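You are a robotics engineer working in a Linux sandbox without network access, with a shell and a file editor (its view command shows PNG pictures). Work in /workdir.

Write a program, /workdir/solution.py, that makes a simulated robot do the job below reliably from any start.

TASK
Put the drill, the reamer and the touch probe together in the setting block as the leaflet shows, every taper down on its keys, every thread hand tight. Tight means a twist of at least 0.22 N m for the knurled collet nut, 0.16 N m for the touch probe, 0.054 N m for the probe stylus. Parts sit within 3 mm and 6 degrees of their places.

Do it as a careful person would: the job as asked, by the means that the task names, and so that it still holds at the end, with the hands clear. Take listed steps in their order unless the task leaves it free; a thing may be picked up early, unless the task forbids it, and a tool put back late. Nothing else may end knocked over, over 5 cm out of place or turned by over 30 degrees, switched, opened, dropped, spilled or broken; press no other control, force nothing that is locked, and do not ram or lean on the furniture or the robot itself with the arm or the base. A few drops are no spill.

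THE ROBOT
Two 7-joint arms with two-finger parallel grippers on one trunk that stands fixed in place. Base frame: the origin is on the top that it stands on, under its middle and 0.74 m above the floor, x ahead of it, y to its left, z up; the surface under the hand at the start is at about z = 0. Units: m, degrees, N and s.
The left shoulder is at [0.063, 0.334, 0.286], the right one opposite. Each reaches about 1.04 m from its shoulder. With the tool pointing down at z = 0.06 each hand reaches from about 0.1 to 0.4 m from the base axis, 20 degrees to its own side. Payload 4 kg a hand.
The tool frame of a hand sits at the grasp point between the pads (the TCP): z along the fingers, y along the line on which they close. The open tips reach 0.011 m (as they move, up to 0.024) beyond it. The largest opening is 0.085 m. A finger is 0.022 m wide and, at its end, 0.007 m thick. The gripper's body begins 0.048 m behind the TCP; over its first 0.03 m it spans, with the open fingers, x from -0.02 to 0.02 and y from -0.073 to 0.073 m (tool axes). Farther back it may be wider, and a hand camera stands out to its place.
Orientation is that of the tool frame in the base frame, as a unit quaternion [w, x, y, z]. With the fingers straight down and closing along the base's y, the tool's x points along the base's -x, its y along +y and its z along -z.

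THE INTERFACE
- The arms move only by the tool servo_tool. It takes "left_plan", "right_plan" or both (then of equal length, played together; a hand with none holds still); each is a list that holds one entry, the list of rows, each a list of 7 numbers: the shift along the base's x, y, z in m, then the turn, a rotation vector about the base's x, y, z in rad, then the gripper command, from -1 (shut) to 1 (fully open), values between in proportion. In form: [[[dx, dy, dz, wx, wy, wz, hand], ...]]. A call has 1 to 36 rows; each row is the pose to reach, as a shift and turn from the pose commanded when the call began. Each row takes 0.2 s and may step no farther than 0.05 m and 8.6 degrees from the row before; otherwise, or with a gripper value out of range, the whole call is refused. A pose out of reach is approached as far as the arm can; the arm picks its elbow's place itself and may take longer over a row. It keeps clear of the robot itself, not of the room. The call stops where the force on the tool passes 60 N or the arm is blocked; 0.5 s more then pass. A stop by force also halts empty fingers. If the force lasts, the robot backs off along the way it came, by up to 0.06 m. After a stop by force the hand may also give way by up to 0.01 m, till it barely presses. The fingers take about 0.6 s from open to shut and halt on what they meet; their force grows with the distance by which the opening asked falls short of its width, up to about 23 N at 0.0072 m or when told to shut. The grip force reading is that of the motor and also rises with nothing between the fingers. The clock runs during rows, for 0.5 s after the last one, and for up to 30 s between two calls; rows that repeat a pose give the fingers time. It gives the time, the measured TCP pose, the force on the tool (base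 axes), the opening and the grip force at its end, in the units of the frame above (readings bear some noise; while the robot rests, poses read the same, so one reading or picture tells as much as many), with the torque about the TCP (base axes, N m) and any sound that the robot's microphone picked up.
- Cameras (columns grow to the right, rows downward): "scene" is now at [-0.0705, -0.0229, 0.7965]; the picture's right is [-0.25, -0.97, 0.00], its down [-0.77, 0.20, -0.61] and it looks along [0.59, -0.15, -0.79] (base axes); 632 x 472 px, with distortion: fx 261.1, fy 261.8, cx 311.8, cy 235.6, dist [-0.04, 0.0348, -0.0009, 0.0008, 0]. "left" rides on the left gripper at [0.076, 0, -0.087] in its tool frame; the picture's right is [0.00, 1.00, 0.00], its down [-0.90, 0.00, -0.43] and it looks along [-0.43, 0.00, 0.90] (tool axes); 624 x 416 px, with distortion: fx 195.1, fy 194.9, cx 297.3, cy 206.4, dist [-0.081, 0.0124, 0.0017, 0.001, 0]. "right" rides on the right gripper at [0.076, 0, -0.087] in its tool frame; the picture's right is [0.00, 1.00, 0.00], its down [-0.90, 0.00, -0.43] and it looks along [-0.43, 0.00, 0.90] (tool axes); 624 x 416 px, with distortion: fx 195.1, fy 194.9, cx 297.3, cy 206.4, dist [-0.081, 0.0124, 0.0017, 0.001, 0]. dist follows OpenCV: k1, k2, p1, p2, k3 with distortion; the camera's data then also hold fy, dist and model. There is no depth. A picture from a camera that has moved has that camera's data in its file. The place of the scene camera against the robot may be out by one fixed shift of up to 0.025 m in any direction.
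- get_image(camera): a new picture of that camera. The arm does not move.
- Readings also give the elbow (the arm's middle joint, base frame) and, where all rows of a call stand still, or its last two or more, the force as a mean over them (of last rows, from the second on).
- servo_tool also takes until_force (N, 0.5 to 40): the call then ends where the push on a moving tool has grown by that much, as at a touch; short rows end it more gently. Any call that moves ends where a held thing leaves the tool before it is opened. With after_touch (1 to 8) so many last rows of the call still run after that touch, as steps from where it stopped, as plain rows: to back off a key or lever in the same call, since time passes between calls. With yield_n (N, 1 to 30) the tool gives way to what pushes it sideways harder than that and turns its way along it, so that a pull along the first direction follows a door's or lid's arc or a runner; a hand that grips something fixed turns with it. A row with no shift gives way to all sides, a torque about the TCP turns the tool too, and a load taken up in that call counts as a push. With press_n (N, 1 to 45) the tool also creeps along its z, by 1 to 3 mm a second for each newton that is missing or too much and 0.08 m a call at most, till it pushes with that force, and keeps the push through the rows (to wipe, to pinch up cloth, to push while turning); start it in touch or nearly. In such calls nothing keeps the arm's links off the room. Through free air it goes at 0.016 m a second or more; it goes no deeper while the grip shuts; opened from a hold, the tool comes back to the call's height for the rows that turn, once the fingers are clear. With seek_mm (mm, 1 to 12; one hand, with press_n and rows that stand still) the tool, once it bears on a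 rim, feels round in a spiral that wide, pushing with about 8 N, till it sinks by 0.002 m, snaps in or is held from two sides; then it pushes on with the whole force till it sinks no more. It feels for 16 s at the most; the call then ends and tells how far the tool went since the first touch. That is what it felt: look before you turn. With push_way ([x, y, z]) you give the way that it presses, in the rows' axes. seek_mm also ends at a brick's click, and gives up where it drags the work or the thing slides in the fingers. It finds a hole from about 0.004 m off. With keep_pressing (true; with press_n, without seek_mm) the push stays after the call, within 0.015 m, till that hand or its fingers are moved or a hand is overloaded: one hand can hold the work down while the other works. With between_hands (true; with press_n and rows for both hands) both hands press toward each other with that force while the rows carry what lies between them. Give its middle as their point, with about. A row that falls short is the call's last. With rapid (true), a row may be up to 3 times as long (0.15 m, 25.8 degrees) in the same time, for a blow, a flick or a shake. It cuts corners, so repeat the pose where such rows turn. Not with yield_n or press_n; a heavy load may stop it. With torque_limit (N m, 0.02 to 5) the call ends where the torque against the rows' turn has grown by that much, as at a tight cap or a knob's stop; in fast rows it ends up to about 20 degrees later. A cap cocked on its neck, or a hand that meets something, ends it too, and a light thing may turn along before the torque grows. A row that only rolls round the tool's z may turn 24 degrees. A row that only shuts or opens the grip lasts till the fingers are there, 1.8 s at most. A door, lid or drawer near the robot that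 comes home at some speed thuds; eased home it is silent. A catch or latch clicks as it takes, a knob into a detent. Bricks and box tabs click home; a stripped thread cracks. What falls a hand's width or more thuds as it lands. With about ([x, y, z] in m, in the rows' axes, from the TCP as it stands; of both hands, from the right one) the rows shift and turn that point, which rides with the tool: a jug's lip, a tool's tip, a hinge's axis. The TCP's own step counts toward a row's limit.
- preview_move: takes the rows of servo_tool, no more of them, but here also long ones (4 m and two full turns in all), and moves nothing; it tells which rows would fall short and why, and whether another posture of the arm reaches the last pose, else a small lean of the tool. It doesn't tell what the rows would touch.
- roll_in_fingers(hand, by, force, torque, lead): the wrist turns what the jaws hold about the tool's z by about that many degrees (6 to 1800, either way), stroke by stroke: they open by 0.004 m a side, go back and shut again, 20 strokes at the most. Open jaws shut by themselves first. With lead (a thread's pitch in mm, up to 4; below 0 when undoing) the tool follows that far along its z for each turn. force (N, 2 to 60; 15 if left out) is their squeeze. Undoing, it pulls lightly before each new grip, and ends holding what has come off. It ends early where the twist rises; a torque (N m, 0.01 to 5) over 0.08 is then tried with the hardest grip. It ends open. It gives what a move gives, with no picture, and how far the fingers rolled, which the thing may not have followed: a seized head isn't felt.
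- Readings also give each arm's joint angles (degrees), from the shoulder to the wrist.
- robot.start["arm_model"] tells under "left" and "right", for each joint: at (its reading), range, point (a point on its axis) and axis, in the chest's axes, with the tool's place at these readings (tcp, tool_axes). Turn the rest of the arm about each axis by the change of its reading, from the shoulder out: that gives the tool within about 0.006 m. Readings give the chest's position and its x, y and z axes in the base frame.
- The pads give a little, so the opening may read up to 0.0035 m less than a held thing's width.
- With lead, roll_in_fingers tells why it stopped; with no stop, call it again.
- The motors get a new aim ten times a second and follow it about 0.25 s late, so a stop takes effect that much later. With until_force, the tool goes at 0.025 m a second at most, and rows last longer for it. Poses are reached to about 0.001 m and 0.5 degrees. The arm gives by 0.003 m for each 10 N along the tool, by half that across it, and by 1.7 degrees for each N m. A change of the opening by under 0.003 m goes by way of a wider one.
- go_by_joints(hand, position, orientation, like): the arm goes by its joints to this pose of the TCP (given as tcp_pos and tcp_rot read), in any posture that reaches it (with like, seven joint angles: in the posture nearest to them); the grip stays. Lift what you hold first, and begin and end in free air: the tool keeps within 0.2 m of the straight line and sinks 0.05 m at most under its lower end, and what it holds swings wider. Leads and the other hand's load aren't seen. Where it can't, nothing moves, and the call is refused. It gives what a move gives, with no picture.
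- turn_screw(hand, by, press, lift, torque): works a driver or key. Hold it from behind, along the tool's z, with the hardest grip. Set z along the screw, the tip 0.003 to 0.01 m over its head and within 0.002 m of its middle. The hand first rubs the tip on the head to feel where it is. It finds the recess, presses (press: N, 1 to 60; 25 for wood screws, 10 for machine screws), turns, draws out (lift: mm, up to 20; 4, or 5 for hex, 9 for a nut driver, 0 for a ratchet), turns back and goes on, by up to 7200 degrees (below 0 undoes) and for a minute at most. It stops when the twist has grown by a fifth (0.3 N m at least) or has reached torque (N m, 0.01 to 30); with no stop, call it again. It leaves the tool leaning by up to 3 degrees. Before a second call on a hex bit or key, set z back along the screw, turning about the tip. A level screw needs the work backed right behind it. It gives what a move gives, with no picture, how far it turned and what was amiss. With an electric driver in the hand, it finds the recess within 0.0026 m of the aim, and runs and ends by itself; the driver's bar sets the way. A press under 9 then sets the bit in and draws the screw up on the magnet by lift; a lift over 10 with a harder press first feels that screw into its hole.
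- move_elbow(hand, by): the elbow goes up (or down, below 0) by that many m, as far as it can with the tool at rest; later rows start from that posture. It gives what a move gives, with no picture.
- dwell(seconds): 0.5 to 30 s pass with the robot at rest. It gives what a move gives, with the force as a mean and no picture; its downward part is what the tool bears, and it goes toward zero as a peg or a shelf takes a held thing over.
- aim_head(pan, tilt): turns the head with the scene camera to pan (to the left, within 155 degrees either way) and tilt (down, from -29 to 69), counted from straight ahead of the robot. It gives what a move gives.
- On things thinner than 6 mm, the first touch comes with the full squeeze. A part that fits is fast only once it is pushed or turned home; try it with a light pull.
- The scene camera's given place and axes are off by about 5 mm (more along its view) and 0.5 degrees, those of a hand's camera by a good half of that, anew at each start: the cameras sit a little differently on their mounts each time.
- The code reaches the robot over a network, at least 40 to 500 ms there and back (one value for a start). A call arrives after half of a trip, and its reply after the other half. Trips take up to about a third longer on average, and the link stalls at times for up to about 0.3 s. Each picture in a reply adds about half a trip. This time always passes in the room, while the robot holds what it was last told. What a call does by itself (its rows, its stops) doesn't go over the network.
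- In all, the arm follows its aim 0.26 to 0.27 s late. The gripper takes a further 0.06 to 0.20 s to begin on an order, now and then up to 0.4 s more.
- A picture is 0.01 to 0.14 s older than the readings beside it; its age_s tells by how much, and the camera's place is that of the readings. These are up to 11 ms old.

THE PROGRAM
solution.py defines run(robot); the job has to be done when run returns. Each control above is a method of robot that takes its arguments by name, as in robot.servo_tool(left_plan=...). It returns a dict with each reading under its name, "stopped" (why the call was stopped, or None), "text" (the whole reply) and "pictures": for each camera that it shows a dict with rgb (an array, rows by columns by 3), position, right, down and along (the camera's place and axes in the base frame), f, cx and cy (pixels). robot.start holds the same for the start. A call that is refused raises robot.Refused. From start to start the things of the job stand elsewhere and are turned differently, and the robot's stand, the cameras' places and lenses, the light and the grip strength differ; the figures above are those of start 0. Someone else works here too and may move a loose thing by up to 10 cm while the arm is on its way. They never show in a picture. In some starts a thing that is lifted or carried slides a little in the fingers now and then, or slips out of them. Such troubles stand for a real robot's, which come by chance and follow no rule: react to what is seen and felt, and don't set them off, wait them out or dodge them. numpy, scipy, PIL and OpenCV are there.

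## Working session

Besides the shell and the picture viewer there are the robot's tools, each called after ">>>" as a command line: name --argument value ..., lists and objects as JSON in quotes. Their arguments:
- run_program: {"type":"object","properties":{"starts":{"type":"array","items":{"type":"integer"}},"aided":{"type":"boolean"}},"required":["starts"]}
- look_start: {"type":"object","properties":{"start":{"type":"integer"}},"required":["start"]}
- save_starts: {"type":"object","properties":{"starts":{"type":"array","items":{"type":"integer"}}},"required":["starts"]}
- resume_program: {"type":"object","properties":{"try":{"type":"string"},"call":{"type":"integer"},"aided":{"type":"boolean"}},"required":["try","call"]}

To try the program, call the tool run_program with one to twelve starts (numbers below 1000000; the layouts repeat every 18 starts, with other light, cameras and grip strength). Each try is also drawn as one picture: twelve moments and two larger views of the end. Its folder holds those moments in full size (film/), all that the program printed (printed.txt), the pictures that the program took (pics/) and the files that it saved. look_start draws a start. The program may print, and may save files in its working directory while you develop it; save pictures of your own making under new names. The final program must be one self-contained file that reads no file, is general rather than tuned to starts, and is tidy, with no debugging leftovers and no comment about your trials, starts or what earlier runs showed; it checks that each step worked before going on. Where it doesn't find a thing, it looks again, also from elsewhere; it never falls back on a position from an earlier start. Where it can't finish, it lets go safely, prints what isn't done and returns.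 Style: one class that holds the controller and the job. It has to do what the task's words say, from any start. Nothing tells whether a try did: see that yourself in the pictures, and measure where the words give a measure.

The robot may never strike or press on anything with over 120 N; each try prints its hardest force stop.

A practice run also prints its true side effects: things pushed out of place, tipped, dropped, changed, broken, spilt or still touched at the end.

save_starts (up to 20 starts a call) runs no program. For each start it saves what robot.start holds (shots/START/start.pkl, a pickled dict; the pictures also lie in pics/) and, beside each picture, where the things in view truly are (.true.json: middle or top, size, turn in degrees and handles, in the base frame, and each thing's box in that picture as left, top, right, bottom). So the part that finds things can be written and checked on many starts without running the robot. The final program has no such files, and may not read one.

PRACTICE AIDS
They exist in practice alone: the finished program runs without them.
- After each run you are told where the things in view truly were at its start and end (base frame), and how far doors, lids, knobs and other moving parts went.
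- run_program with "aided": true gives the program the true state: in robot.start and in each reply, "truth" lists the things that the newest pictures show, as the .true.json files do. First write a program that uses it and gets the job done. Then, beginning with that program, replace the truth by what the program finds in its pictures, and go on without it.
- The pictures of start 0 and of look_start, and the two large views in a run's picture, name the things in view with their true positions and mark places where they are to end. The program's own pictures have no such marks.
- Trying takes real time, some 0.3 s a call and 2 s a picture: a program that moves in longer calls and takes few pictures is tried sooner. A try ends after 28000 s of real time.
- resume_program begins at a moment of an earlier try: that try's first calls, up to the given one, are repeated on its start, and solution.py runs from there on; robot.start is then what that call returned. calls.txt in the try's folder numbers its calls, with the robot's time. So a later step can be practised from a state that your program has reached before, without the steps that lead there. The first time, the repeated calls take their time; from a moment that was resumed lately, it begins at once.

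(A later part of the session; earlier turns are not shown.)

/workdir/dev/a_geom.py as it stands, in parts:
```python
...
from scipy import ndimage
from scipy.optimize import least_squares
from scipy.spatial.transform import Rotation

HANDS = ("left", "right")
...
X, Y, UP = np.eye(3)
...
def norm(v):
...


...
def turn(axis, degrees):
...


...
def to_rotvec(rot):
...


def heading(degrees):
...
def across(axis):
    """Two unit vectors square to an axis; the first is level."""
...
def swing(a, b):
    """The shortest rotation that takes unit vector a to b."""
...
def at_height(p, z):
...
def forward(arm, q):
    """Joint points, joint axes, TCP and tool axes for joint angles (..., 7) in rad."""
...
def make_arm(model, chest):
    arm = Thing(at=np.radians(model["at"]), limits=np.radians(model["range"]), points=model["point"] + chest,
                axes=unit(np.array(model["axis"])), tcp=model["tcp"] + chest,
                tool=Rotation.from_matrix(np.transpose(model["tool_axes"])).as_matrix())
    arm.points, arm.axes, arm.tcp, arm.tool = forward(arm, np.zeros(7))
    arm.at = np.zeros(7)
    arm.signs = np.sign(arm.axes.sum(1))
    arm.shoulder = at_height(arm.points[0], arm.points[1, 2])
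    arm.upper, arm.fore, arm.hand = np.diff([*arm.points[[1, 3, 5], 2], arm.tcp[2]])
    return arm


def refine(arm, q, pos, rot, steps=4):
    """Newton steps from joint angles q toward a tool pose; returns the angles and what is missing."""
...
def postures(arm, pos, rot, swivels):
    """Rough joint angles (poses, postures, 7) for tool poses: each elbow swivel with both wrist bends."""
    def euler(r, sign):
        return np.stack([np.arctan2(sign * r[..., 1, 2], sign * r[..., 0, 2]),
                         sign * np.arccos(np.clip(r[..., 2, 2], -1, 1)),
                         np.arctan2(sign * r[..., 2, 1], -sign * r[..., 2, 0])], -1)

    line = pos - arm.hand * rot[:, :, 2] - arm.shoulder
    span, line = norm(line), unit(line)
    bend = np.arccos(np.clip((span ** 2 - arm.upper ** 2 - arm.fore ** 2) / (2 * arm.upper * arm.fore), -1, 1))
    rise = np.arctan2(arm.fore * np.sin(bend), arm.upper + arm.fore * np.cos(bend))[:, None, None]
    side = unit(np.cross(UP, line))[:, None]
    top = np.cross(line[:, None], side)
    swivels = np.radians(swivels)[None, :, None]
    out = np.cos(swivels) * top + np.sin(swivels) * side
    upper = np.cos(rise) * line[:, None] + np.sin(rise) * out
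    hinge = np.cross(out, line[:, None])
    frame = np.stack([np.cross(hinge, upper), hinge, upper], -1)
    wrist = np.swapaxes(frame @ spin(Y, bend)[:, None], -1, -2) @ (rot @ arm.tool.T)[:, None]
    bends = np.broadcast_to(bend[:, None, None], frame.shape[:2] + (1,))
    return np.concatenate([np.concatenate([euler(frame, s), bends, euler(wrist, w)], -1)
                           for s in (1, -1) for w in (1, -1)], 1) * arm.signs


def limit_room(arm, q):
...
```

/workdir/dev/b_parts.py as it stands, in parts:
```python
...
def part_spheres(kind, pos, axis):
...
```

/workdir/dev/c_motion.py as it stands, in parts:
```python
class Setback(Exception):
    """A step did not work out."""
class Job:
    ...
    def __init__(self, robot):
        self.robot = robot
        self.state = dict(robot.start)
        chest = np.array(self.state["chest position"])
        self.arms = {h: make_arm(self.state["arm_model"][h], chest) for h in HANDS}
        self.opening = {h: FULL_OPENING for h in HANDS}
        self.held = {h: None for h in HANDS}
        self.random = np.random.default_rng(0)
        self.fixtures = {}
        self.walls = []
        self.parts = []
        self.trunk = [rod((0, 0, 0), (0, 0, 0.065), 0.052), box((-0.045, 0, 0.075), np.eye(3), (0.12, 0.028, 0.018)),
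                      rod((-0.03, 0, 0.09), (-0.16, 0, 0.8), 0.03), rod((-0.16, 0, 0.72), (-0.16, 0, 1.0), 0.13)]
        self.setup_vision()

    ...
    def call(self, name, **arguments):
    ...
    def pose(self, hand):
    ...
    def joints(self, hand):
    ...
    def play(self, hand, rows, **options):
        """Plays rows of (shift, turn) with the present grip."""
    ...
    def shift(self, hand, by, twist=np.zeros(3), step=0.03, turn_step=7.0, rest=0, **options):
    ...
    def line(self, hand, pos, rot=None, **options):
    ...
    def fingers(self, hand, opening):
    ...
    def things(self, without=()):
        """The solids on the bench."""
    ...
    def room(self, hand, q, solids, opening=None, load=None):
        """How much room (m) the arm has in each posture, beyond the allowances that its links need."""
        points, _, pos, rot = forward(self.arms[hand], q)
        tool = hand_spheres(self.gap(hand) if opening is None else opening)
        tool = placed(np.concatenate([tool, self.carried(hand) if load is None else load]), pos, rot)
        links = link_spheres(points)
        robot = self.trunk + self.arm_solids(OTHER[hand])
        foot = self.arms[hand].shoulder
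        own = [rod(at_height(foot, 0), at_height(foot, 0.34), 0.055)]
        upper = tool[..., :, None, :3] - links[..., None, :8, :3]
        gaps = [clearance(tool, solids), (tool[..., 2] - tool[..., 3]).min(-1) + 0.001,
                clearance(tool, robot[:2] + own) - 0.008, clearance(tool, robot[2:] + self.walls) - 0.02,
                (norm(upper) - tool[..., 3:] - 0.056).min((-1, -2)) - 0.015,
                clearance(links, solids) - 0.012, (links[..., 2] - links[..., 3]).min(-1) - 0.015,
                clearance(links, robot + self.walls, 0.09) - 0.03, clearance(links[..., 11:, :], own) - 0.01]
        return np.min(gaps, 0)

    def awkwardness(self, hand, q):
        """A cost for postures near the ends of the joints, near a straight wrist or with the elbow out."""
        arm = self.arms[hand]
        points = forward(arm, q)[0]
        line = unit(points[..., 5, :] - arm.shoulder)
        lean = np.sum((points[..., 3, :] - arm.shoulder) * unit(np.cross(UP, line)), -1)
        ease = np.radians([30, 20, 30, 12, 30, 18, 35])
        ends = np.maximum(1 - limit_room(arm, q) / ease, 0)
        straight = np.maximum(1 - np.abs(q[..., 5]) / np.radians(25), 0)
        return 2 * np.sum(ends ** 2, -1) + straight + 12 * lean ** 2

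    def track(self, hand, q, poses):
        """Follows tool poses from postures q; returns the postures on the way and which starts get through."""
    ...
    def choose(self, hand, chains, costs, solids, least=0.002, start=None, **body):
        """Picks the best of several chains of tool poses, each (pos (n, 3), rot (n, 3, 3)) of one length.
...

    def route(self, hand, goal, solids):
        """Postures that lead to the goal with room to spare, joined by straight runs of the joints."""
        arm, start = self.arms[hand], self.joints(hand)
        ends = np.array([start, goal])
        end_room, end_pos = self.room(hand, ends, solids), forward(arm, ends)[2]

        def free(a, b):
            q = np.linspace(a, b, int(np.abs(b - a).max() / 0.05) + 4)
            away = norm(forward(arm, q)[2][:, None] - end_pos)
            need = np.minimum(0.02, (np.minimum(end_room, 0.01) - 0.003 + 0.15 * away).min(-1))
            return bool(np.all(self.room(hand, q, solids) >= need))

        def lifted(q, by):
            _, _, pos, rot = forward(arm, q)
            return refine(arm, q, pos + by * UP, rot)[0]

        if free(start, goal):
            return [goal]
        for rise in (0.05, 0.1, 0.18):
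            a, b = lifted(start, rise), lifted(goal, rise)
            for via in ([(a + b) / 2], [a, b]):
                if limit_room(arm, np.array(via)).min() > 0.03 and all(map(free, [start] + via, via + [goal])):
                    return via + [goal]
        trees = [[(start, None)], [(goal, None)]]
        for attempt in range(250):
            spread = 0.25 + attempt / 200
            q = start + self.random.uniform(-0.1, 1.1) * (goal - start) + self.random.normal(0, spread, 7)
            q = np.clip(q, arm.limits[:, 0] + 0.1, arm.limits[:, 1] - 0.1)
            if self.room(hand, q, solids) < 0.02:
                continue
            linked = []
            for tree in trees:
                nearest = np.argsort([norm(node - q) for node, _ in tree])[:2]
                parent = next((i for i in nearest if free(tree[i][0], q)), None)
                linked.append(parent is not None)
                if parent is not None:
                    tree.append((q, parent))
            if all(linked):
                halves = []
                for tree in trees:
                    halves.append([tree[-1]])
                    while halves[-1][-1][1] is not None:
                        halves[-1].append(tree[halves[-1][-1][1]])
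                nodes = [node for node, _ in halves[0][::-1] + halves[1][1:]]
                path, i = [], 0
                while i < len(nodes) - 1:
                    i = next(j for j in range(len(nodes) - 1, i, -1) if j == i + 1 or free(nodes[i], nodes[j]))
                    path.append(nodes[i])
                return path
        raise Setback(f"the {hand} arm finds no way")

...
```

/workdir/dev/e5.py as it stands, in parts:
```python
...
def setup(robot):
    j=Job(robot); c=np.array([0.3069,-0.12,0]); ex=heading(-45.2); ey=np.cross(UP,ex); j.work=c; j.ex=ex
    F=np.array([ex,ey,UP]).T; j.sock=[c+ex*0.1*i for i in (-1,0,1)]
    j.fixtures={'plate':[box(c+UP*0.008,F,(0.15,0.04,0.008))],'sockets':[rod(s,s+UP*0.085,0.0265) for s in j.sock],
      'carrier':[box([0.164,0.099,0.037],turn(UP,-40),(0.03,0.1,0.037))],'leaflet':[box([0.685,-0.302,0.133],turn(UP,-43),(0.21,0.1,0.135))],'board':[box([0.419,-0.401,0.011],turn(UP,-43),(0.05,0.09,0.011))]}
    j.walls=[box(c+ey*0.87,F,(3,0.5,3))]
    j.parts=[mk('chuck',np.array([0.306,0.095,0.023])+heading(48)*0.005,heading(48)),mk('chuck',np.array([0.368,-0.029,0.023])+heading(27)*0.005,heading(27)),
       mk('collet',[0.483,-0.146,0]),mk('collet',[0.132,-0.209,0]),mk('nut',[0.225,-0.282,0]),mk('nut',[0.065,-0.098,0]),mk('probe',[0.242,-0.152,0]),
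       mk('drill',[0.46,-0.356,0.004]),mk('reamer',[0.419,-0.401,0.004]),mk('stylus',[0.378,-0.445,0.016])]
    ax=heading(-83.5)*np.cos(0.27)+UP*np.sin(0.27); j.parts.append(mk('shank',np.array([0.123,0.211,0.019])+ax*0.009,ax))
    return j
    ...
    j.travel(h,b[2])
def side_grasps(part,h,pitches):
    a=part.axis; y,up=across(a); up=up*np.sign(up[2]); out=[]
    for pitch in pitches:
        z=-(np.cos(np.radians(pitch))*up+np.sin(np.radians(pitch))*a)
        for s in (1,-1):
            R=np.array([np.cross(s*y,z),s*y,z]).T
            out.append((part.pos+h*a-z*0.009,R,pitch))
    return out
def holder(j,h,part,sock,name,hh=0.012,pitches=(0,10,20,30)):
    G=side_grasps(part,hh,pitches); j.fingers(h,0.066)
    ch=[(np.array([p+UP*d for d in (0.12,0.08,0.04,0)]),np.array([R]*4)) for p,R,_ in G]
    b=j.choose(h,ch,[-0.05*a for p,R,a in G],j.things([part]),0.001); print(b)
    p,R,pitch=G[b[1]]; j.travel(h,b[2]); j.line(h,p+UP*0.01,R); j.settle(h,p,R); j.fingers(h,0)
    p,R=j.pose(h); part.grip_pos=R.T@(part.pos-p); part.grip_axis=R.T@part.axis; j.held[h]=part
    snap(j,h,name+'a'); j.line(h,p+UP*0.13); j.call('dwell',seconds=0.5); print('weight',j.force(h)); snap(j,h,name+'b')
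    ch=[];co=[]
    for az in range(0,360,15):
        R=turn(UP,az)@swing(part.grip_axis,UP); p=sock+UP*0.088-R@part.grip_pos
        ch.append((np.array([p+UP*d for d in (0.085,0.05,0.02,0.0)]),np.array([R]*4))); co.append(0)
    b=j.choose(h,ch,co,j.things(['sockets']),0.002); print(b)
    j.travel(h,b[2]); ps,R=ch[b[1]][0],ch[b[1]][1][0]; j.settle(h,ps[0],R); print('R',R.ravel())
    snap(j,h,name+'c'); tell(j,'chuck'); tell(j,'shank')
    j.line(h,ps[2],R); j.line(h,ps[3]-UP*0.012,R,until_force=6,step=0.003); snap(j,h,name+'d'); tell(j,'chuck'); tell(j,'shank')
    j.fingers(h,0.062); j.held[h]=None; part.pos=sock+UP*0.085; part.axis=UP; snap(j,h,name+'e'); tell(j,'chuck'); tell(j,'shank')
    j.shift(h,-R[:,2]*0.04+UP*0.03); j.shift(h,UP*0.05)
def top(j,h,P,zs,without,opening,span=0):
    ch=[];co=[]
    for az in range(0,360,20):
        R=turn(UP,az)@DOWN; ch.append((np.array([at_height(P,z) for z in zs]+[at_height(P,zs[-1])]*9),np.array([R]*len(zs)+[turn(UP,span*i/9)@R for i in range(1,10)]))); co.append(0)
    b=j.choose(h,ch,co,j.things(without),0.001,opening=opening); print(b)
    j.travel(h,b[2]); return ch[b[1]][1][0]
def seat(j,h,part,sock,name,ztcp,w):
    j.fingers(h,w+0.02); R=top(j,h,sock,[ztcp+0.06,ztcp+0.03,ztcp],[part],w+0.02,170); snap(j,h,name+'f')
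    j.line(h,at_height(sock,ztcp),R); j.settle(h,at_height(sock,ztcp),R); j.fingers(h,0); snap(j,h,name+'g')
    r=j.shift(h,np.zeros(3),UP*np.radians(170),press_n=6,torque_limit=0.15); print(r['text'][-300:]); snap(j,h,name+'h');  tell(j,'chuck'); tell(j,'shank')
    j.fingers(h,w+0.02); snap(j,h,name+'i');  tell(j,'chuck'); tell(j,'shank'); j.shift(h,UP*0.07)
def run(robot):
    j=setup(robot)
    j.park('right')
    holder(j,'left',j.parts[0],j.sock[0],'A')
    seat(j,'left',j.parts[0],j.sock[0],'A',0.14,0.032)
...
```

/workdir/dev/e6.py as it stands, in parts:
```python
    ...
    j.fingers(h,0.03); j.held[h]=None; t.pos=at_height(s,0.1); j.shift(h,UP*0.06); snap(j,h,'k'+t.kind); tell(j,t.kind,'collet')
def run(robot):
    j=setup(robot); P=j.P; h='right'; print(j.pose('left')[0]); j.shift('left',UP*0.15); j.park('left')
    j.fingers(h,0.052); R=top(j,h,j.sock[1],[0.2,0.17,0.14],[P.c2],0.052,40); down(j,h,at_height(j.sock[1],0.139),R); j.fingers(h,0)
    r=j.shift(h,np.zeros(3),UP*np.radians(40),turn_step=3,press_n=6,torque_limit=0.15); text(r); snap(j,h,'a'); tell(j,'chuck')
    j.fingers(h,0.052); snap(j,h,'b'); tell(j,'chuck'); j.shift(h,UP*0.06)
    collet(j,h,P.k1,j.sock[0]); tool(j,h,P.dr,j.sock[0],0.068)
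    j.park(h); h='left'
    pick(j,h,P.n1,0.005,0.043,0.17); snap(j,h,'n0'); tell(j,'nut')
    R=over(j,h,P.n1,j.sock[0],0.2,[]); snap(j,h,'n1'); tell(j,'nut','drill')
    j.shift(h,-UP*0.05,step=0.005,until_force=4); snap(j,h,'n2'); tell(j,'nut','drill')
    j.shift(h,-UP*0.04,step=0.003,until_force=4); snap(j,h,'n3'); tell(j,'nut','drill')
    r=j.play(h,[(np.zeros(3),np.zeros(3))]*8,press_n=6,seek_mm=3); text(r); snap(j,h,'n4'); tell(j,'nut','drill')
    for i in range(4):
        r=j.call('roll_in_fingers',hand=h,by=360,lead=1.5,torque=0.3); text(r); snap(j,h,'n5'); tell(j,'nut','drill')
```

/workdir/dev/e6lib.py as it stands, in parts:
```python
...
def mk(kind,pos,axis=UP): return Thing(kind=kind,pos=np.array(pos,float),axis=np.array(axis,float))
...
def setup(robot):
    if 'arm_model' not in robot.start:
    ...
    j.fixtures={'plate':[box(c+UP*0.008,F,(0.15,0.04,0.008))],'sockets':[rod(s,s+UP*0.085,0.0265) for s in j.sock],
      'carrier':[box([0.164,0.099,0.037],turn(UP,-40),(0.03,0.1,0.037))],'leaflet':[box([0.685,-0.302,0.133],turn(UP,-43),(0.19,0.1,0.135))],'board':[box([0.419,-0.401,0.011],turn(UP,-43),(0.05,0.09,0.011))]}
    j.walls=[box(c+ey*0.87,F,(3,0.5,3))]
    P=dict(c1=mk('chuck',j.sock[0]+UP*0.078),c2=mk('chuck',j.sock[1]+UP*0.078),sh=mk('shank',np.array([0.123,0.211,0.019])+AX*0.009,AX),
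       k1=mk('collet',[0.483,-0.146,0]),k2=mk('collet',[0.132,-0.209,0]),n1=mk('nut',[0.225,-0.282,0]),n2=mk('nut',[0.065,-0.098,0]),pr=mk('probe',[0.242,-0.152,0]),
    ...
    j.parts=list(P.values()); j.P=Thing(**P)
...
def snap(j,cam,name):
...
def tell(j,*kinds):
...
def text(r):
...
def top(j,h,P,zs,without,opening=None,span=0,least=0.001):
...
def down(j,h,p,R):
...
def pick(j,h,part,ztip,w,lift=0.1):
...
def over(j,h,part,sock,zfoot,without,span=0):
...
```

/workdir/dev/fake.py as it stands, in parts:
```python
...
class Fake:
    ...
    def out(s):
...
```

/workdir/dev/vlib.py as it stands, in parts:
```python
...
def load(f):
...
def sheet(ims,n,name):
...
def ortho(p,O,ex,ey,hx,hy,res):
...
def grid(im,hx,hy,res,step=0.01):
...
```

View /workdir/runs/011_start8/film.png

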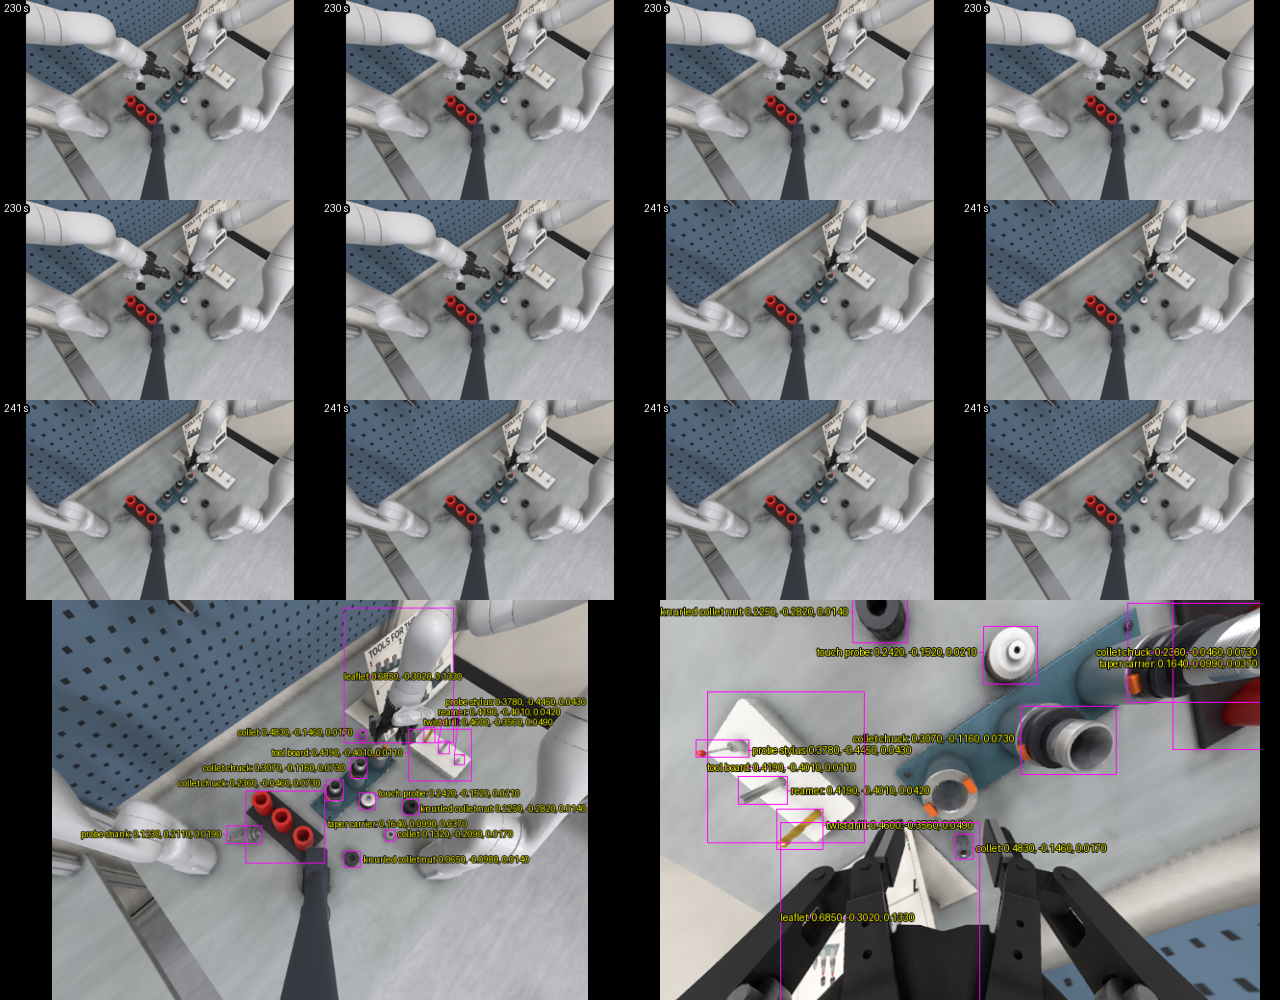

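```bash
cd /workdir/dev; python3 - <<'EOF'
s=open('a_geom.py').read()
s=s.replace("from scipy.optimize import least_squares\n","from scipy.optimize import least_squares\nfrom scipy.sparse.csgraph import dijkstra\n")
s=s.replace('''    arm.at = np.zeros(7)
''','''    arm.at = np.zeros(7)
    arm.limits[2], arm.limits[5, 0] = np.radians([-125, 125]), np.radians(5)
''')
s=s.replace('''"""Rough joint angles (poses, postures, 7) for tool poses: each elbow swivel with both wrist bends."""''','''"""Rough joint angles (poses, postures, 7) for tool poses, with the elbow swivelled by each of some angles."""''')
s=s.replace('''    return np.concatenate([np.concatenate([euler(frame, s), bends, euler(wrist, w)], -1)
                           for s in (1, -1) for w in (1, -1)], 1) * arm.signs''','''    return np.concatenate([np.concatenate([euler(frame, s), bends, euler(wrist, arm.signs[5])], -1)
                           for s in (1, -1)], 1) * arm.signs''')
open('a_geom.py','w').write(s)
s=open('c_motion.py').read()
i=s.index("    def route(self")
s=s[:i]+'''    def route(self, hand, goal, solids):
        """Postures that lead to the goal with room to spare, joined by straight runs of the joints."""
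        arm, start = self.arms[hand], self.joints(hand)
        ends = np.array([start, goal])
        end_room, (_, _, end_pos, end_rot) = self.room(hand, ends, solids), forward(arm, ends)

        def free(a, b):
            q = np.linspace(a, b, int(np.abs(b - a).max() / 0.05) + 4)
            away = norm(forward(arm, q)[2][:, None] - end_pos)
            need = np.minimum(0.02, (np.minimum(end_room, 0.01) - 0.003 + 0.15 * away).min(-1))
            return bool(np.all(self.room(hand, q, solids) >= need))

        if free(start, goal):
            return [goal]
        near = [refine(arm, ends, end_pos + rise * UP, end_rot)[0] for rise in (0.04, 0.09, 0.16, 0.25)]
        near = np.concatenate(near + [[pair.mean(0)] for pair in near])
        for count, spread in ((0, 0), (60, 0.3), (150, 0.6), (250, 0.9)):
            between = start + self.random.uniform(0, 1, (count, 1)) * (goal - start)
            nodes = np.concatenate([near, between + self.random.normal(0, spread, (count, 7))])
            nodes = nodes[limit_room(arm, nodes).min(-1) > 0.07]
            nodes = np.concatenate([ends, nodes[self.room(hand, nodes, solids) > 0.012]])
            lengths = np.abs(nodes[:, None] - nodes)
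            lengths = 0.4 + lengths.max(-1) + 0.3 * lengths[..., :4].sum(-1)
            passed = set()
            for _ in range(40 + count):
                before = dijkstra(lengths, indices=0, return_predecessors=True)[1]
                if before[1] < 0:
                    break
                path = [1]
                while path[0] != 0:
                    path.insert(0, before[path[0]])
                for a, b in zip(path, path[1:]):
                    if (a, b) not in passed and not free(nodes[a], nodes[b]):
                        lengths[a, b] = lengths[b, a] = np.inf
                        break
                    passed.add((a, b))
                else:
                    return list(nodes[path[1:]])
        raise Setback(f"the {hand} arm finds no way")

    def run_joints(self, hand, goal):
        """One straight run of the joints: as tool rows where the arm follows by itself, else by its joints."""
        arm, start = self.arms[hand], self.joints(hand)
        fine = np.linspace(start, goal, 60)
        _, _, arc, rot = forward(arm, fine)
        effort = max(norm(np.diff(arc, axis=0)).max() / 0.038, np.abs(fine[1] - fine[0]).max() / 0.16,
                     norm(to_rotvec(rot[1:] @ np.swapaxes(rot[:-1], 1, 2))).max() / 0.13)
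        count = int(np.ceil(59 * effort)) + 1
        _, _, pos, rot = forward(arm, np.linspace(start, goal, count + 1)[1:])
        way, good = self.track(hand, start, zip(pos, rot))
        here, facing = self.pose(hand)
        twists = to_rotvec(rot @ facing.T)
        if (count < 35 and good and np.abs(way[-1] - goal).max() < 0.25 and limit_room(arm, way).min() > 0.15
                and norm(twists).max() < 2.8 and norm(np.diff(twists, axis=0, prepend=[np.zeros(3)])).max() < 0.149):
            rows = list(zip(pos - here, twists))
            self.unhindered(hand, self.play(hand, rows + rows[-1:]))
            if np.abs(self.joints(hand) - goal).max() < 0.3 and norm(self.pose(hand)[0] - pos[-1]) < 0.008:
                return
        elif (norm(arc - np.linspace(arc[0], arc[-1], 60)).max() > 0.13
              or arc[:, 2].min() < arc[[0, -1], 2].min() - 0.03):
            self.run_joints(hand, (start + goal) / 2)
            self.run_joints(hand, goal)
            return
        x, y, z, w = map(float, Rotation.from_matrix(rot[-1]).as_quat())
        try:
            self.unhindered(hand, self.call("go_by_joints", hand=hand, position=pos[-1].tolist(),
                                            orientation=[w, x, y, z], like=np.degrees(goal).tolist()))
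        except self.robot.Refused as refusal:
            if np.abs(goal - self.joints(hand)).max() < 0.4:
                raise Setback(f"the {hand} arm refuses: {refusal}") from None
            self.run_joints(hand, (self.joints(hand) + goal) / 2)
            self.run_joints(hand, goal)

    def unhindered(self, hand, reply):
        if reply["stopped"]:
            raise Setback(f"the {hand} arm was {reply['stopped']}")

    def travel(self, hand, goal, solids=None):
        self.parked.discard(hand)
        for posture in self.route(hand, goal, self.things() if solids is None else solids):
            self.run_joints(hand, posture)

    def raised(self, hand):
        """A posture with the arm standing up over its own foot."""
        arm, start = self.arms[hand], self.joints(hand)
        q = np.radians([(base, lean, 0, bend, 0, wrist, np.clip(np.degrees(start[6]), -140, 140))
                        for base in range(-150, 151, 15) for lean in (-12, 0) for bend, wrist in ((30, 45), (45, 95))])
        points, _, pos, _ = forward(arm, q)
        nearest = np.minimum(norm(pos[:, :2] - self.work[:2]), norm(points[:, 5, :2] - self.work[:2]))
        cost = 0.25 * np.abs(q - start).max(-1) - 2 * nearest - pos[:, 2] + 9 * (self.room(hand, q, self.things()) < 0.04)
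        return q[np.argmin(cost)]

    def park(self, hand):
        if hand not in self.parked:
            self.travel(hand, self.raised(hand))
            self.parked.add(hand)
'''
s=s.replace("        self.parts = []\n","        self.parts = []\n        self.parked = set()\n")
s=s.replace('''        ease = np.radians([30, 20, 30, 12, 30, 18, 35])
        ends = np.maximum(1 - limit_room(arm, q) / ease, 0)
        straight = np.maximum(1 - np.abs(q[..., 5]) / np.radians(25), 0)
        return 2 * np.sum(ends ** 2, -1) + straight + 12 * lean ** 2''','''        ends = np.maximum(1 - limit_room(arm, q) / np.radians([30, 20, 60, 12, 60, 20, 35]), 0)
        return 2 * np.sum(ends ** 2, -1) + 12 * lean ** 2''')
open('c_motion.py','w').write(s)
s=open('e6lib.py').read()
s=s.replace("c1=mk('chuck',j.sock[0]+UP*0.078),c2=mk('chuck',j.sock[1]+UP*0.078)","c1=mk('chuck',np.array([0.306,0.095,0.023])+heading(48)*0.005,heading(48)),c2=mk('chuck',np.array([0.368,-0.029,0.023])+heading(27)*0.005,heading(27))")
s=s.replace("(0.19,0.1,0.135)","(0.21,0.1,0.135)").replace("c+ey*0.87","c+ey*0.855")
s+='''def side_grasps(part,h,pitches):
    a=part.axis; y,up=across(a); up=up*np.sign(up[2]); out=[]
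    for pitch in pitches:
        z=-(np.cos(np.radians(pitch))*up+np.sin(np.radians(pitch))*a)
        for s in (1,-1):
            R=np.array([np.cross(s*y,z),s*y,z]).T
            out.append((part.pos+h*a-z*0.009,R,pitch))
    return out
def holder(j,h,part,sock,hh=0.012,pitches=(0,10,20,30,40)):
    G=side_grasps(part,hh,pitches); j.fingers(h,0.066)
    ch=[(np.array([p+UP*d for d in (0.12,0.08,0.04,0)]),np.array([R]*4)) for p,R,_ in G]
    b=j.choose(h,ch,[-0.05*a for p,R,a in G],j.things([part]),0.001)
    p,R,pitch=G[b[1]]; print('pitch',pitch); j.travel(h,b[2]); down(j,h,p,R); j.fingers(h,0)
    p,R=j.pose(h); part.grip_pos=R.T@(part.pos-p); part.grip_axis=R.T@part.axis; j.held[h]=part
    j.line(h,p+UP*0.13)
    ch=[];co=[]
    for az in range(0,360,15):
        R=turn(UP,az)@swing(part.grip_axis,UP); p=sock+UP*0.088-R@part.grip_pos
        ch.append((np.array([p+UP*d for d in (0.085,0.05,0.02,0.0)]),np.array([R]*4))); co.append(0)
    b=j.choose(h,ch,co,j.things(['sockets']),0.002)
    j.travel(h,b[2]); ps,R=ch[b[1]][0],ch[b[1]][1][0]
    j.line(h,ps[1],R); j.line(h,ps[2],R); j.line(h,ps[3]-UP*0.012,R,until_force=6,step=0.003)
    j.fingers(h,0.062); j.held[h]=None; part.pos=sock+UP*0.085; part.axis=UP
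    j.shift(h,-R[:,2]*0.04+UP*0.03); j.shift(h,UP*0.05)
def seat(j,h,part,sock,ztcp,w):
    j.fingers(h,w+0.02); R=top(j,h,sock,[ztcp+0.06,ztcp+0.03,ztcp],[part],w+0.02,170)
    down(j,h,at_height(sock,ztcp),R); j.fingers(h,0)
    r=j.shift(h,np.zeros(3),UP*np.radians(170),press_n=6,torque_limit=0.15)
    j.fingers(h,w+0.02); snap(j,h,'s');  tell(j,part.kind); j.shift(h,UP*0.07); part.pos=sock+UP*0.078
def collet(j,h,col,s):
    pick(j,h,col,0.024,0.025,0.17); snap(j,h,'c')
    R=over(j,h,col,s,0.138,[]); snap(j,h,'d'); tell(j,'collet')
    r=j.shift(h,-UP*0.04,step=0.003,until_force=4); snap(j,h,'e'); tell(j,'collet')
    j.fingers(h,0.04); j.held[h]=None; col.pos=at_height(s,0.105); j.shift(h,UP*0.04); snap(j,h,'f'); tell(j,'collet')
def tool(j,h,t,s,ztip):
    pick(j,h,t,ztip,0.01,0.17); snap(j,h,'g'); tell(j,t.kind)
    R=over(j,h,t,s,0.148,[]); snap(j,h,'h'+t.kind); tell(j,t.kind)
    r=j.shift(h,-UP*0.06,step=0.003,until_force=4); snap(j,h,'i'); tell(j,t.kind,'collet')
    r=j.play(h,[(np.zeros(3),np.zeros(3))]*8,press_n=10,seek_mm=4); text(r); snap(j,h,'j'); tell(j,t.kind,'collet')
    j.fingers(h,0.03); j.held[h]=None; t.pos=at_height(s,0.1); j.shift(h,UP*0.06); snap(j,h,'k'+t.kind); tell(j,t.kind,'collet')
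def screw(j,h,part,s,ztip,w,zover,travel,lead,torque,n=5):
    k=part.kind; pick(j,h,part,ztip,w,0.17); snap(j,h,k+'0'); tell(j,k)
    R=over(j,h,part,s,zover,[]); snap(j,h,k+'1'); tell(j,k)
    j.shift(h,-UP*travel,step=0.003,until_force=4); snap(j,h,k+'2'); tell(j,k)
    r=j.play(h,[(np.zeros(3),np.zeros(3))]*8,press_n=6,seek_mm=3); text(r); snap(j,h,k+'3'); tell(j,k)
    for i in range(n):
        r=j.call('roll_in_fingers',hand=h,by=360,lead=lead,torque=torque); text(r); snap(j,h,k+str(4+i)); tell(j,k)
        if r['stopped']: break
    j.held[h]=None; j.fingers(h,w+0.02); j.shift(h,UP*0.09); snap(j,h,k+'x'); tell(j,k); part.pos=at_height(s,0.12)
'''
open('e6lib.py','w').write(s)
open('e6.py','w').write('''def run(robot):
    j=setup(robot); P=j.P; S=j.sock
    j.park('right'); h='left'
    holder(j,h,P.c1,S[0]); seat(j,h,P.c1,S[0],0.14,0.032); collet(j,h,P.k2,S[0])
    j.park(h); h='right'
    holder(j,h,P.sh,S[2],0.011); seat(j,h,P.sh,S[2],0.127,0.034); tool(j,h,P.dr,S[0],0.068)
    j.park(h); h='left'
    screw(j,h,P.n1,S[0],0.005,0.043,0.2,0.09,1.5,0.3)
    screw(j,h,P.pr,S[2],0.008,0.044,0.13,0.03,1.5,0.22)
    j.park(h); h='right'
    screw(j,h,P.st,S[2],0.026,0.013,0.165,0.03,0.7,0.07)
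''')
EOF
cat a_geom.py b_parts.py c_motion.py dbg.py e6lib.py e6.py > ../solution.py; python3 fake.py 8 > /tmp/o.txt; tail -3 /tmp/o.txt; grep -c go_by /tmp/o.txt; grep -E "pitch|go_by" /tmp/o.txt | cut -c1-70
```

```text
   #8 t20.5 l 2r [0.0,0.0,-5.0] 0d  -> [318.4,108.8,31.9] F[-0.4,-0.2,0.6] Mz0.01 o66.0 
   #9 t21.7 l 2r [0.0,0.0,0.0] 0d  -> [318.4,108.8,31.9] F[-0.4,-0.2,0.6] Mz0.01 o40.0 
   #10 t23.5 l 5r [0.0,0.0,130.0] 0d  -> [318.4,108.8,161.9] F[-0.4,-0.2,0.6] Mz0.01 o40.0 
3
   #2 t7.8 r go_by_joints  -> [-5.8,-327.0,1076.1] F[0.3,-0.4,0.3] Mz0
   #3 t10.7 r go_by_joints  -> [-335.8,-103.2,1059.1] F[0.3,-0.4,0.3] 
pitch 10
   #5 t16.5 l go_by_joints  -> [318.4,108.8,151.9] F[-0.4,-0.2,0.6] MzTraceback (most recent call last):
  File "/workdir/dev/fake.py", line 27, in <module>
    import os; os.makedirs('/tmp/fk',exist_ok=True); os.chdir('/tmp/fk'); m=loadsol(); t=time.time(); m.run(Fake(m,int(sys.argv[1]))); print('cpu',time.time()-t)
                                                                                                      ~~~~~^^^^^^^^^^^^^^^^^^^^^^^^^^
  File "/workdir/solution.py", line 646, in run
    holder(j,h,P.c1,S[0]); seat(j,h,P.c1,S[0],0.14,0.032); collet(j,h,P.k2,S[0])
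    ~~~~~~^^^^^^^^^^^^^^^
  File "/workdir/solution.py", line 614, in holder
    j.travel(h,b[2]); ps,R=ch[b[1]][0],ch[b[1]][1][0]
               ~^^^
TypeError: 'NoneType' object is not subscriptable
```

```bash
cd /workdir/dev; python3 - <<'EOF'
s=open('c_motion.py').read()
s=s.replace('''        cost = 0.25 * np.abs(q - start).max(-1) - 2 * nearest - pos[:, 2] + 9 * (self.room(hand, q, self.things()) < 0.04)
''','''        cost = 0.25 * np.abs(q - start).max(-1) - 2 * nearest - pos[:, 2] - 2 * norm(pos[:, :2])
        cost += 9 * (self.room(hand, q, self.things()) < 0.04)
''')
open('c_motion.py','w').write(s)
s=open('e6lib.py').read()
i=s.index("def holder("); k=s.index("    j.travel(h,b[2]); ps,R")
s=s[:i]+'''def places(j,h,kind,gp,ga,sock):
    ch=[]
    for az in range(0,360,15):
        R=turn(UP,az)@swing(ga,UP); p=sock+UP*0.088-R@gp
        ch.append((np.array([p+UP*d for d in (0.085,0.05,0.02,0.0)]),np.array([R]*4)))
    return ch,j.choose(h,ch,[0]*len(ch),j.things(['sockets']),0.002,opening=0.06,load=part_spheres(kind,gp,ga))
def holder(j,h,part,sock,hh=0.012,pitches=(20,30,40,45,50)):
    j.fingers(h,0.066); opts=[]
    for p,R,pitch in side_grasps(part,hh,pitches):
        b=j.choose(h,[(np.array([p+UP*d for d in (0.12,0.08,0.04,0)]),np.array([R]*4))],[0],j.things([part]),0.001)
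        c=places(j,h,part.kind,R.T@(part.pos-p),R.T@part.axis,sock)[1]
        print(pitch,b and round(b[0],2),c and round(c[0],2))
        if b and c: opts.append((b[0]+c[0],p,R,b))
    _,p,R,b=min(opts,key=lambda o:o[0]); j.travel(h,b[2]); down(j,h,p,R); j.fingers(h,0)
    p,R=j.pose(h); part.grip_pos=R.T@(part.pos-p); part.grip_axis=R.T@part.axis; j.held[h]=part
    j.line(h,p+UP*0.13)
    ch,b=places(j,h,part.kind,part.grip_pos,part.grip_axis,sock)
'''+s[k:]
open('e6lib.py','w').write(s)
EOF
cat a_geom.py b_parts.py c_motion.py dbg.py e6lib.py e6.py > ../solution.py; python3 fake.py 8 > /tmp/o.txt; tail -3 /tmp/o.txt; grep -c go_by /tmp/o.txt; grep -E "^[0-9]|go_by" /tmp/o.txt | cut -c1-70
```

```text
45 None 0.28
50 None 0.76
50 None 0.29
2
   #1 t5.9 r go_by_joints  -> [431.7,-559.5,723.0] F[0.3,-0.4,0.3] Mz0
   #2 t11.8 r go_by_joints  -> [179.3,-770.3,1059.1] F[0.3,-0.4,0.3] M
20 None 0.88
20 None 0.85
30 None 0.83
30 None 0.68
40 None 0.8
40 None 0.31
45 None 0.78
45 None 0.28
50 None 0.76
50 None 0.29Traceback (most recent call last):
  File "/workdir/dev/fake.py", line 27, in <module>
    import os; os.makedirs('/tmp/fk',exist_ok=True); os.chdir('/tmp/fk'); m=loadsol(); t=time.time(); m.run(Fake(m,int(sys.argv[1]))); print('cpu',time.time()-t)
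                                                                                                      ~~~~~^^^^^^^^^^^^^^^^^^^^^^^^^^
  File "/workdir/solution.py", line 652, in run
    holder(j,h,P.c1,S[0]); seat(j,h,P.c1,S[0],0.14,0.032); collet(j,h,P.k2,S[0])
    ~~~~~~^^^^^^^^^^^^^^^
  File "/workdir/solution.py", line 616, in holder
    _,p,R,b=min(opts,key=lambda o:o[0]); j.travel(h,b[2]); down(j,h,p,R); j.fingers(h,0)
            ~~~^^^^^^^^^^^^^^^^^^^^^^^^
ValueError: min() iterable argument is empty
```

```bash
cd /workdir/dev; ls ../runs/008_start0 ../runs/008_start0/pics ../runs/004_start8 | head -80; cat > /tmp/w.py <<'EOF'
import sys; sys.path.insert(0,'/workdir/dev')
from vlib import *
ims=[]
for n in (8,0,4,13):
    p=load(f'/workdir/shots/{n}/pics/000_scene.png')
    T=json.load(open(f'/workdir/shots/{n}/pics/000_scene.true.json'))['things']
    b=[t for t in T if t['name']=='tool board'][0]
    a=np.radians(b['yaw']); ex=np.array([np.cos(a),np.sin(a),0]); ey=np.array([-np.sin(a),np.cos(a),0])
    O=np.array(b['centre'])*[1,1,0]-0.3*ex+0.15*ey
    im=ortho(p,O,ex,-ey,0.65,0.55,0.002); ims.append(grid(im,0.65,0.55,0.002,0.1)); print(n,b,[ (t['centre'],t['yaw']) for t in T if t['name'] in('leaflet','taper carrier')])
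sheet(ims,2,'wall')
EOF
python3 /tmp/w.py
```

```text
../runs/004_start8:
blk0.pkl
blk1.pkl
blk2.pkl
blk3.pkl
blk4.pkl
brd0.pkl
brd1.pkl
brd2.pkl
calls.txt
chA0.pkl
chA1.pkl
chA2.pkl
chA3.pkl
chA4.pkl
chA5.pkl
chB0.pkl
chB1.pkl
chB2.pkl
chB3.pkl
col0.pkl
col1.pkl
film
film.png
nut0.pkl
nut1.pkl
pics
printed.txt
pro0.pkl
pro1.pkl
sh0.pkl
sh1.pkl
sh2.pkl
sh3.pkl
solution.py
sty0.pkl

../runs/008_start0:
calls.txt
film
film.png
pics
printed.txt
solution.py

../runs/008_start0/pics:
000_left.json
000_left.png
000_right.json
000_right.png
000_scene.json
000_scene.png
003_left.json
003_left.png
004_left.json
004_left.png
005_left.json
005_left.png
006_left.json
006_left.png
007_scene.json
007_scene.png
008_scene.json
008_scene.png
8 {'name': 'tool board', 'centre': [0.419, -0.401, 0.011], 'size': [0.1, 0.18, 0.022], 'yaw': -43.0, 'tilt': 0, 'foot_top_z': [0.0, 0.022], 'box': [420, 152, 494, 213]} [([0.685, -0.302, 0.133], -43.0)]
0 {'name': 'tool board', 'centre': [0.505, -0.459, 0.011], 'size': [0.1, 0.18, 0.022], 'yaw': -40.0, 'tilt': 0, 'foot_top_z': [0.0, 0.022], 'box': [357, 209, 409, 244]} [([0.741, -0.239, 0.133], -46.0), ([0.141, -0.064, 0.037], -45.0)]
4 {'name': 'tool board', 'centre': [0.279, -0.031, 0.011], 'size': [0.1, 0.18, 0.022], 'yaw': -115.0, 'tilt': 0, 'foot_top_z': [0.0, 0.022], 'box': [354, 232, 414, 283]} [([0.557, -0.029, 0.133], -90.0), ([0.29, 0.553, 0.037], -101.0)]Traceback (most recent call last):
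  File "/tmp/w.py", line 7, in <module>
    b=[t for t in T if t['name']=='tool board'][0]
      ~~~~~~~~~~~~~~~~~~~~~~~~~~~~~~~~~~~~~~~~~^^^
IndexError: list index out of range
```

View /workdir/view/wall.png

```text
The path /workdir/view/wall.png does not exist. Please provide a valid path.
```

```bash
cd /workdir/dev; cat > /tmp/w.py <<'EOF'
import sys; sys.path.insert(0,'/workdir/dev')
from vlib import *
ims=[]
for n,a in ((8,-45),(0,-45),(4,-90),(15,-45)):
    p=load(f'/workdir/shots/{n}/pics/000_scene.png')
    a=np.radians(a); ex=np.array([np.cos(a),np.sin(a),0]); ey=np.array([-np.sin(a),np.cos(a),0])
    O=0.15*ex*(n!=4)+0.2*ey
    im=ortho(p,O,ex,-ey,0.65,0.55,0.002); ims.append(grid(im,0.65,0.55,0.002,0.1))
sheet(ims,2,'wall')
EOF
python3 /tmp/w.py
```

```text
(no output)
```

View /workdir/view/wall.png

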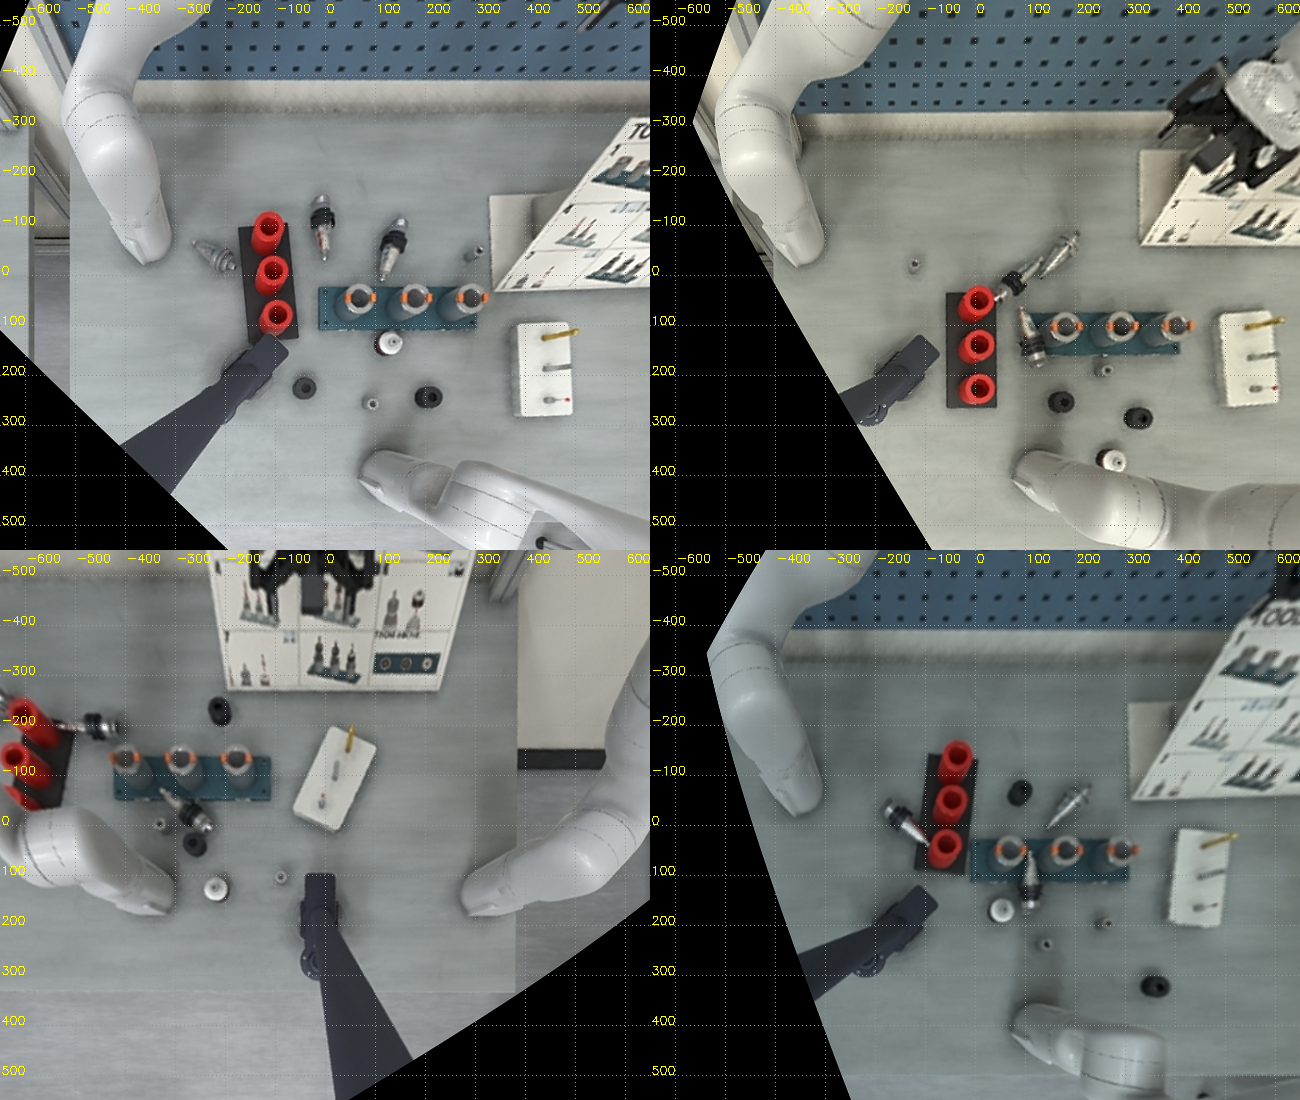

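```bash
cd /workdir/dev; sed -i 's/c+ey\*0.855/c+ey*0.875/; s/pitches=(20,30,40,45,50)/pitches=(10,20,30,40,50)/' e6lib.py; sed -i 's/clearance(links, robot + self.walls, 0.09) - 0.03,/clearance(links, robot + self.walls, 0.09) - 0.022,/' c_motion.py
cat a_geom.py b_parts.py c_motion.py dbg.py e6lib.py e6.py > ../solution.py; python3 fake.py 8 > /tmp/o.txt; tail -3 /tmp/o.txt; grep -c go_by /tmp/o.txt; grep -E "^[0-9]|go_by" /tmp/o.txt | cut -c1-70
```

```text
   #207 t337.9 r 2r [0.0,0.0,0.0] 0d  -> [377.6,-187.7,169.0] F[0.3,-0.4,0.3] Mz0.0 o33.0 
   #208 t339.3 r 3r [0.0,0.0,90.0] 0d  -> [377.6,-187.7,259.0] F[0.3,-0.4,0.3] Mz0.0 o33.0 
cpu 5.325605630874634
16
   #1 t5.9 r go_by_joints  -> [431.7,-559.5,723.0] F[0.3,-0.4,0.3] Mz0
   #2 t11.8 r go_by_joints  -> [179.3,-770.3,1059.1] F[0.3,-0.4,0.3] M
10 0.56 2.31
10 1.49 1.14
20 0.51 0.86
20 1.36 0.48
30 None 0.83
30 None 0.36
40 None 0.8
40 None 0.31
50 None 0.76
50 None 0.29
   #4 t17.5 l go_by_joints  -> [319.4,109.9,151.5] F[-0.4,-0.2,0.6] Mz
   #10 t30.5 l go_by_joints  -> [228.9,-50.5,228.1] F[-0.4,-0.2,0.6] M
   #48 t88.4 l go_by_joints  -> [477.3,-30.7,639.6] F[-0.4,-0.2,0.6] M
   #49 t91.9 l go_by_joints  -> [242.3,187.0,1059.5] F[-0.4,-0.2,0.6] 
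   #50 t95.6 l go_by_joints  -> [70.2,530.8,1205.6] F[-0.4,-0.2,0.6] M
   #51 t100.1 l go_by_joints  -> [179.2,770.3,1058.9] F[-0.4,-0.2,0.6]
10 None 1.1
10 None 1.4
20 None 1.11
20 1.8 1.42
30 None 1.04
30 None 1.24
40 None 0.98
40 None 1.03
50 None 0.94
50 None 0.84
   #55 t115.3 r go_by_joints  -> [125.3,191.1,153.3] F[0.3,-0.4,0.3] M
   #61 t129.7 r go_by_joints  -> [377.6,-196.2,347.1] F[0.3,-0.4,0.3] 
   #71 t149.6 r go_by_joints  -> [377.6,-187.7,187.0] F[0.3,-0.4,0.3] 
   #106 t211.7 l go_by_joints  -> [-183.8,362.3,1183.2] F[-0.4,-0.2,0.
   #173 t294.7 l go_by_joints  -> [551.9,-14.9,553.2] F[-0.4,-0.2,0.6]
   #174 t298.3 l go_by_joints  -> [479.5,101.9,801.1] F[-0.4,-0.2,0.6]
   #178 t311.4 r go_by_joints  -> [457.5,-763.8,590.4] F[0.3,-0.4,0.3]
   #179 t314.9 r go_by_joints  -> [378.0,-445.0,220.0] F[0.3,-0.4,0.3]
```

```bash
cd /workdir/dev; python3 - <<'EOF'
s=open('c_motion.py').read()
s=s.replace("0.25 * np.abs(q - start).max(-1) - 2 * nearest - pos[:, 2] - 2 * norm(pos[:, :2])","0.5 * np.abs(q - start).max(-1) - nearest - 2 * pos[:, 2] - 3 * np.minimum(norm(pos[:, :2]), 0.4)")
s=s.replace("((30, 45), (45, 95))])","((25, 30), (40, 70))])")
open('c_motion.py','w').write(s)
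EOF
cat a_geom.py b_parts.py c_motion.py dbg.py e6lib.py e6.py > ../solution.py; python3 fake.py 8 > /tmp/o.txt; tail -1 /tmp/o.txt; grep -E "go_by" /tmp/o.txt | cut -c1-70
```

```text
cpu 7.982947111129761
   #4 t16.1 l go_by_joints  -> [319.4,109.9,151.5] F[-0.4,-0.2,0.6] Mz
   #47 t84.1 l go_by_joints  -> [386.5,-140.3,557.1] F[-0.4,-0.2,0.6] 
   #48 t86.9 l go_by_joints  -> [272.4,71.6,1022.9] F[-0.4,-0.2,0.6] M
   #51 t95.9 r go_by_joints  -> [392.4,-466.1,1041.1] F[0.3,-0.4,0.3] 
   #53 t102.0 r go_by_joints  -> [101.4,-31.9,953.3] F[0.3,-0.4,0.3] M
   #55 t111.2 r go_by_joints  -> [125.3,191.1,153.3] F[0.3,-0.4,0.3] M
   #61 t125.6 r go_by_joints  -> [377.6,-196.2,347.1] F[0.3,-0.4,0.3] 
   #71 t145.5 r go_by_joints  -> [377.6,-187.7,187.0] F[0.3,-0.4,0.3] 
   #170 t275.9 l go_by_joints  -> [157.2,144.4,1119.6] F[-0.4,-0.2,0.6
   #174 t288.5 r go_by_joints  -> [378.0,-445.0,220.0] F[0.3,-0.4,0.3]
```

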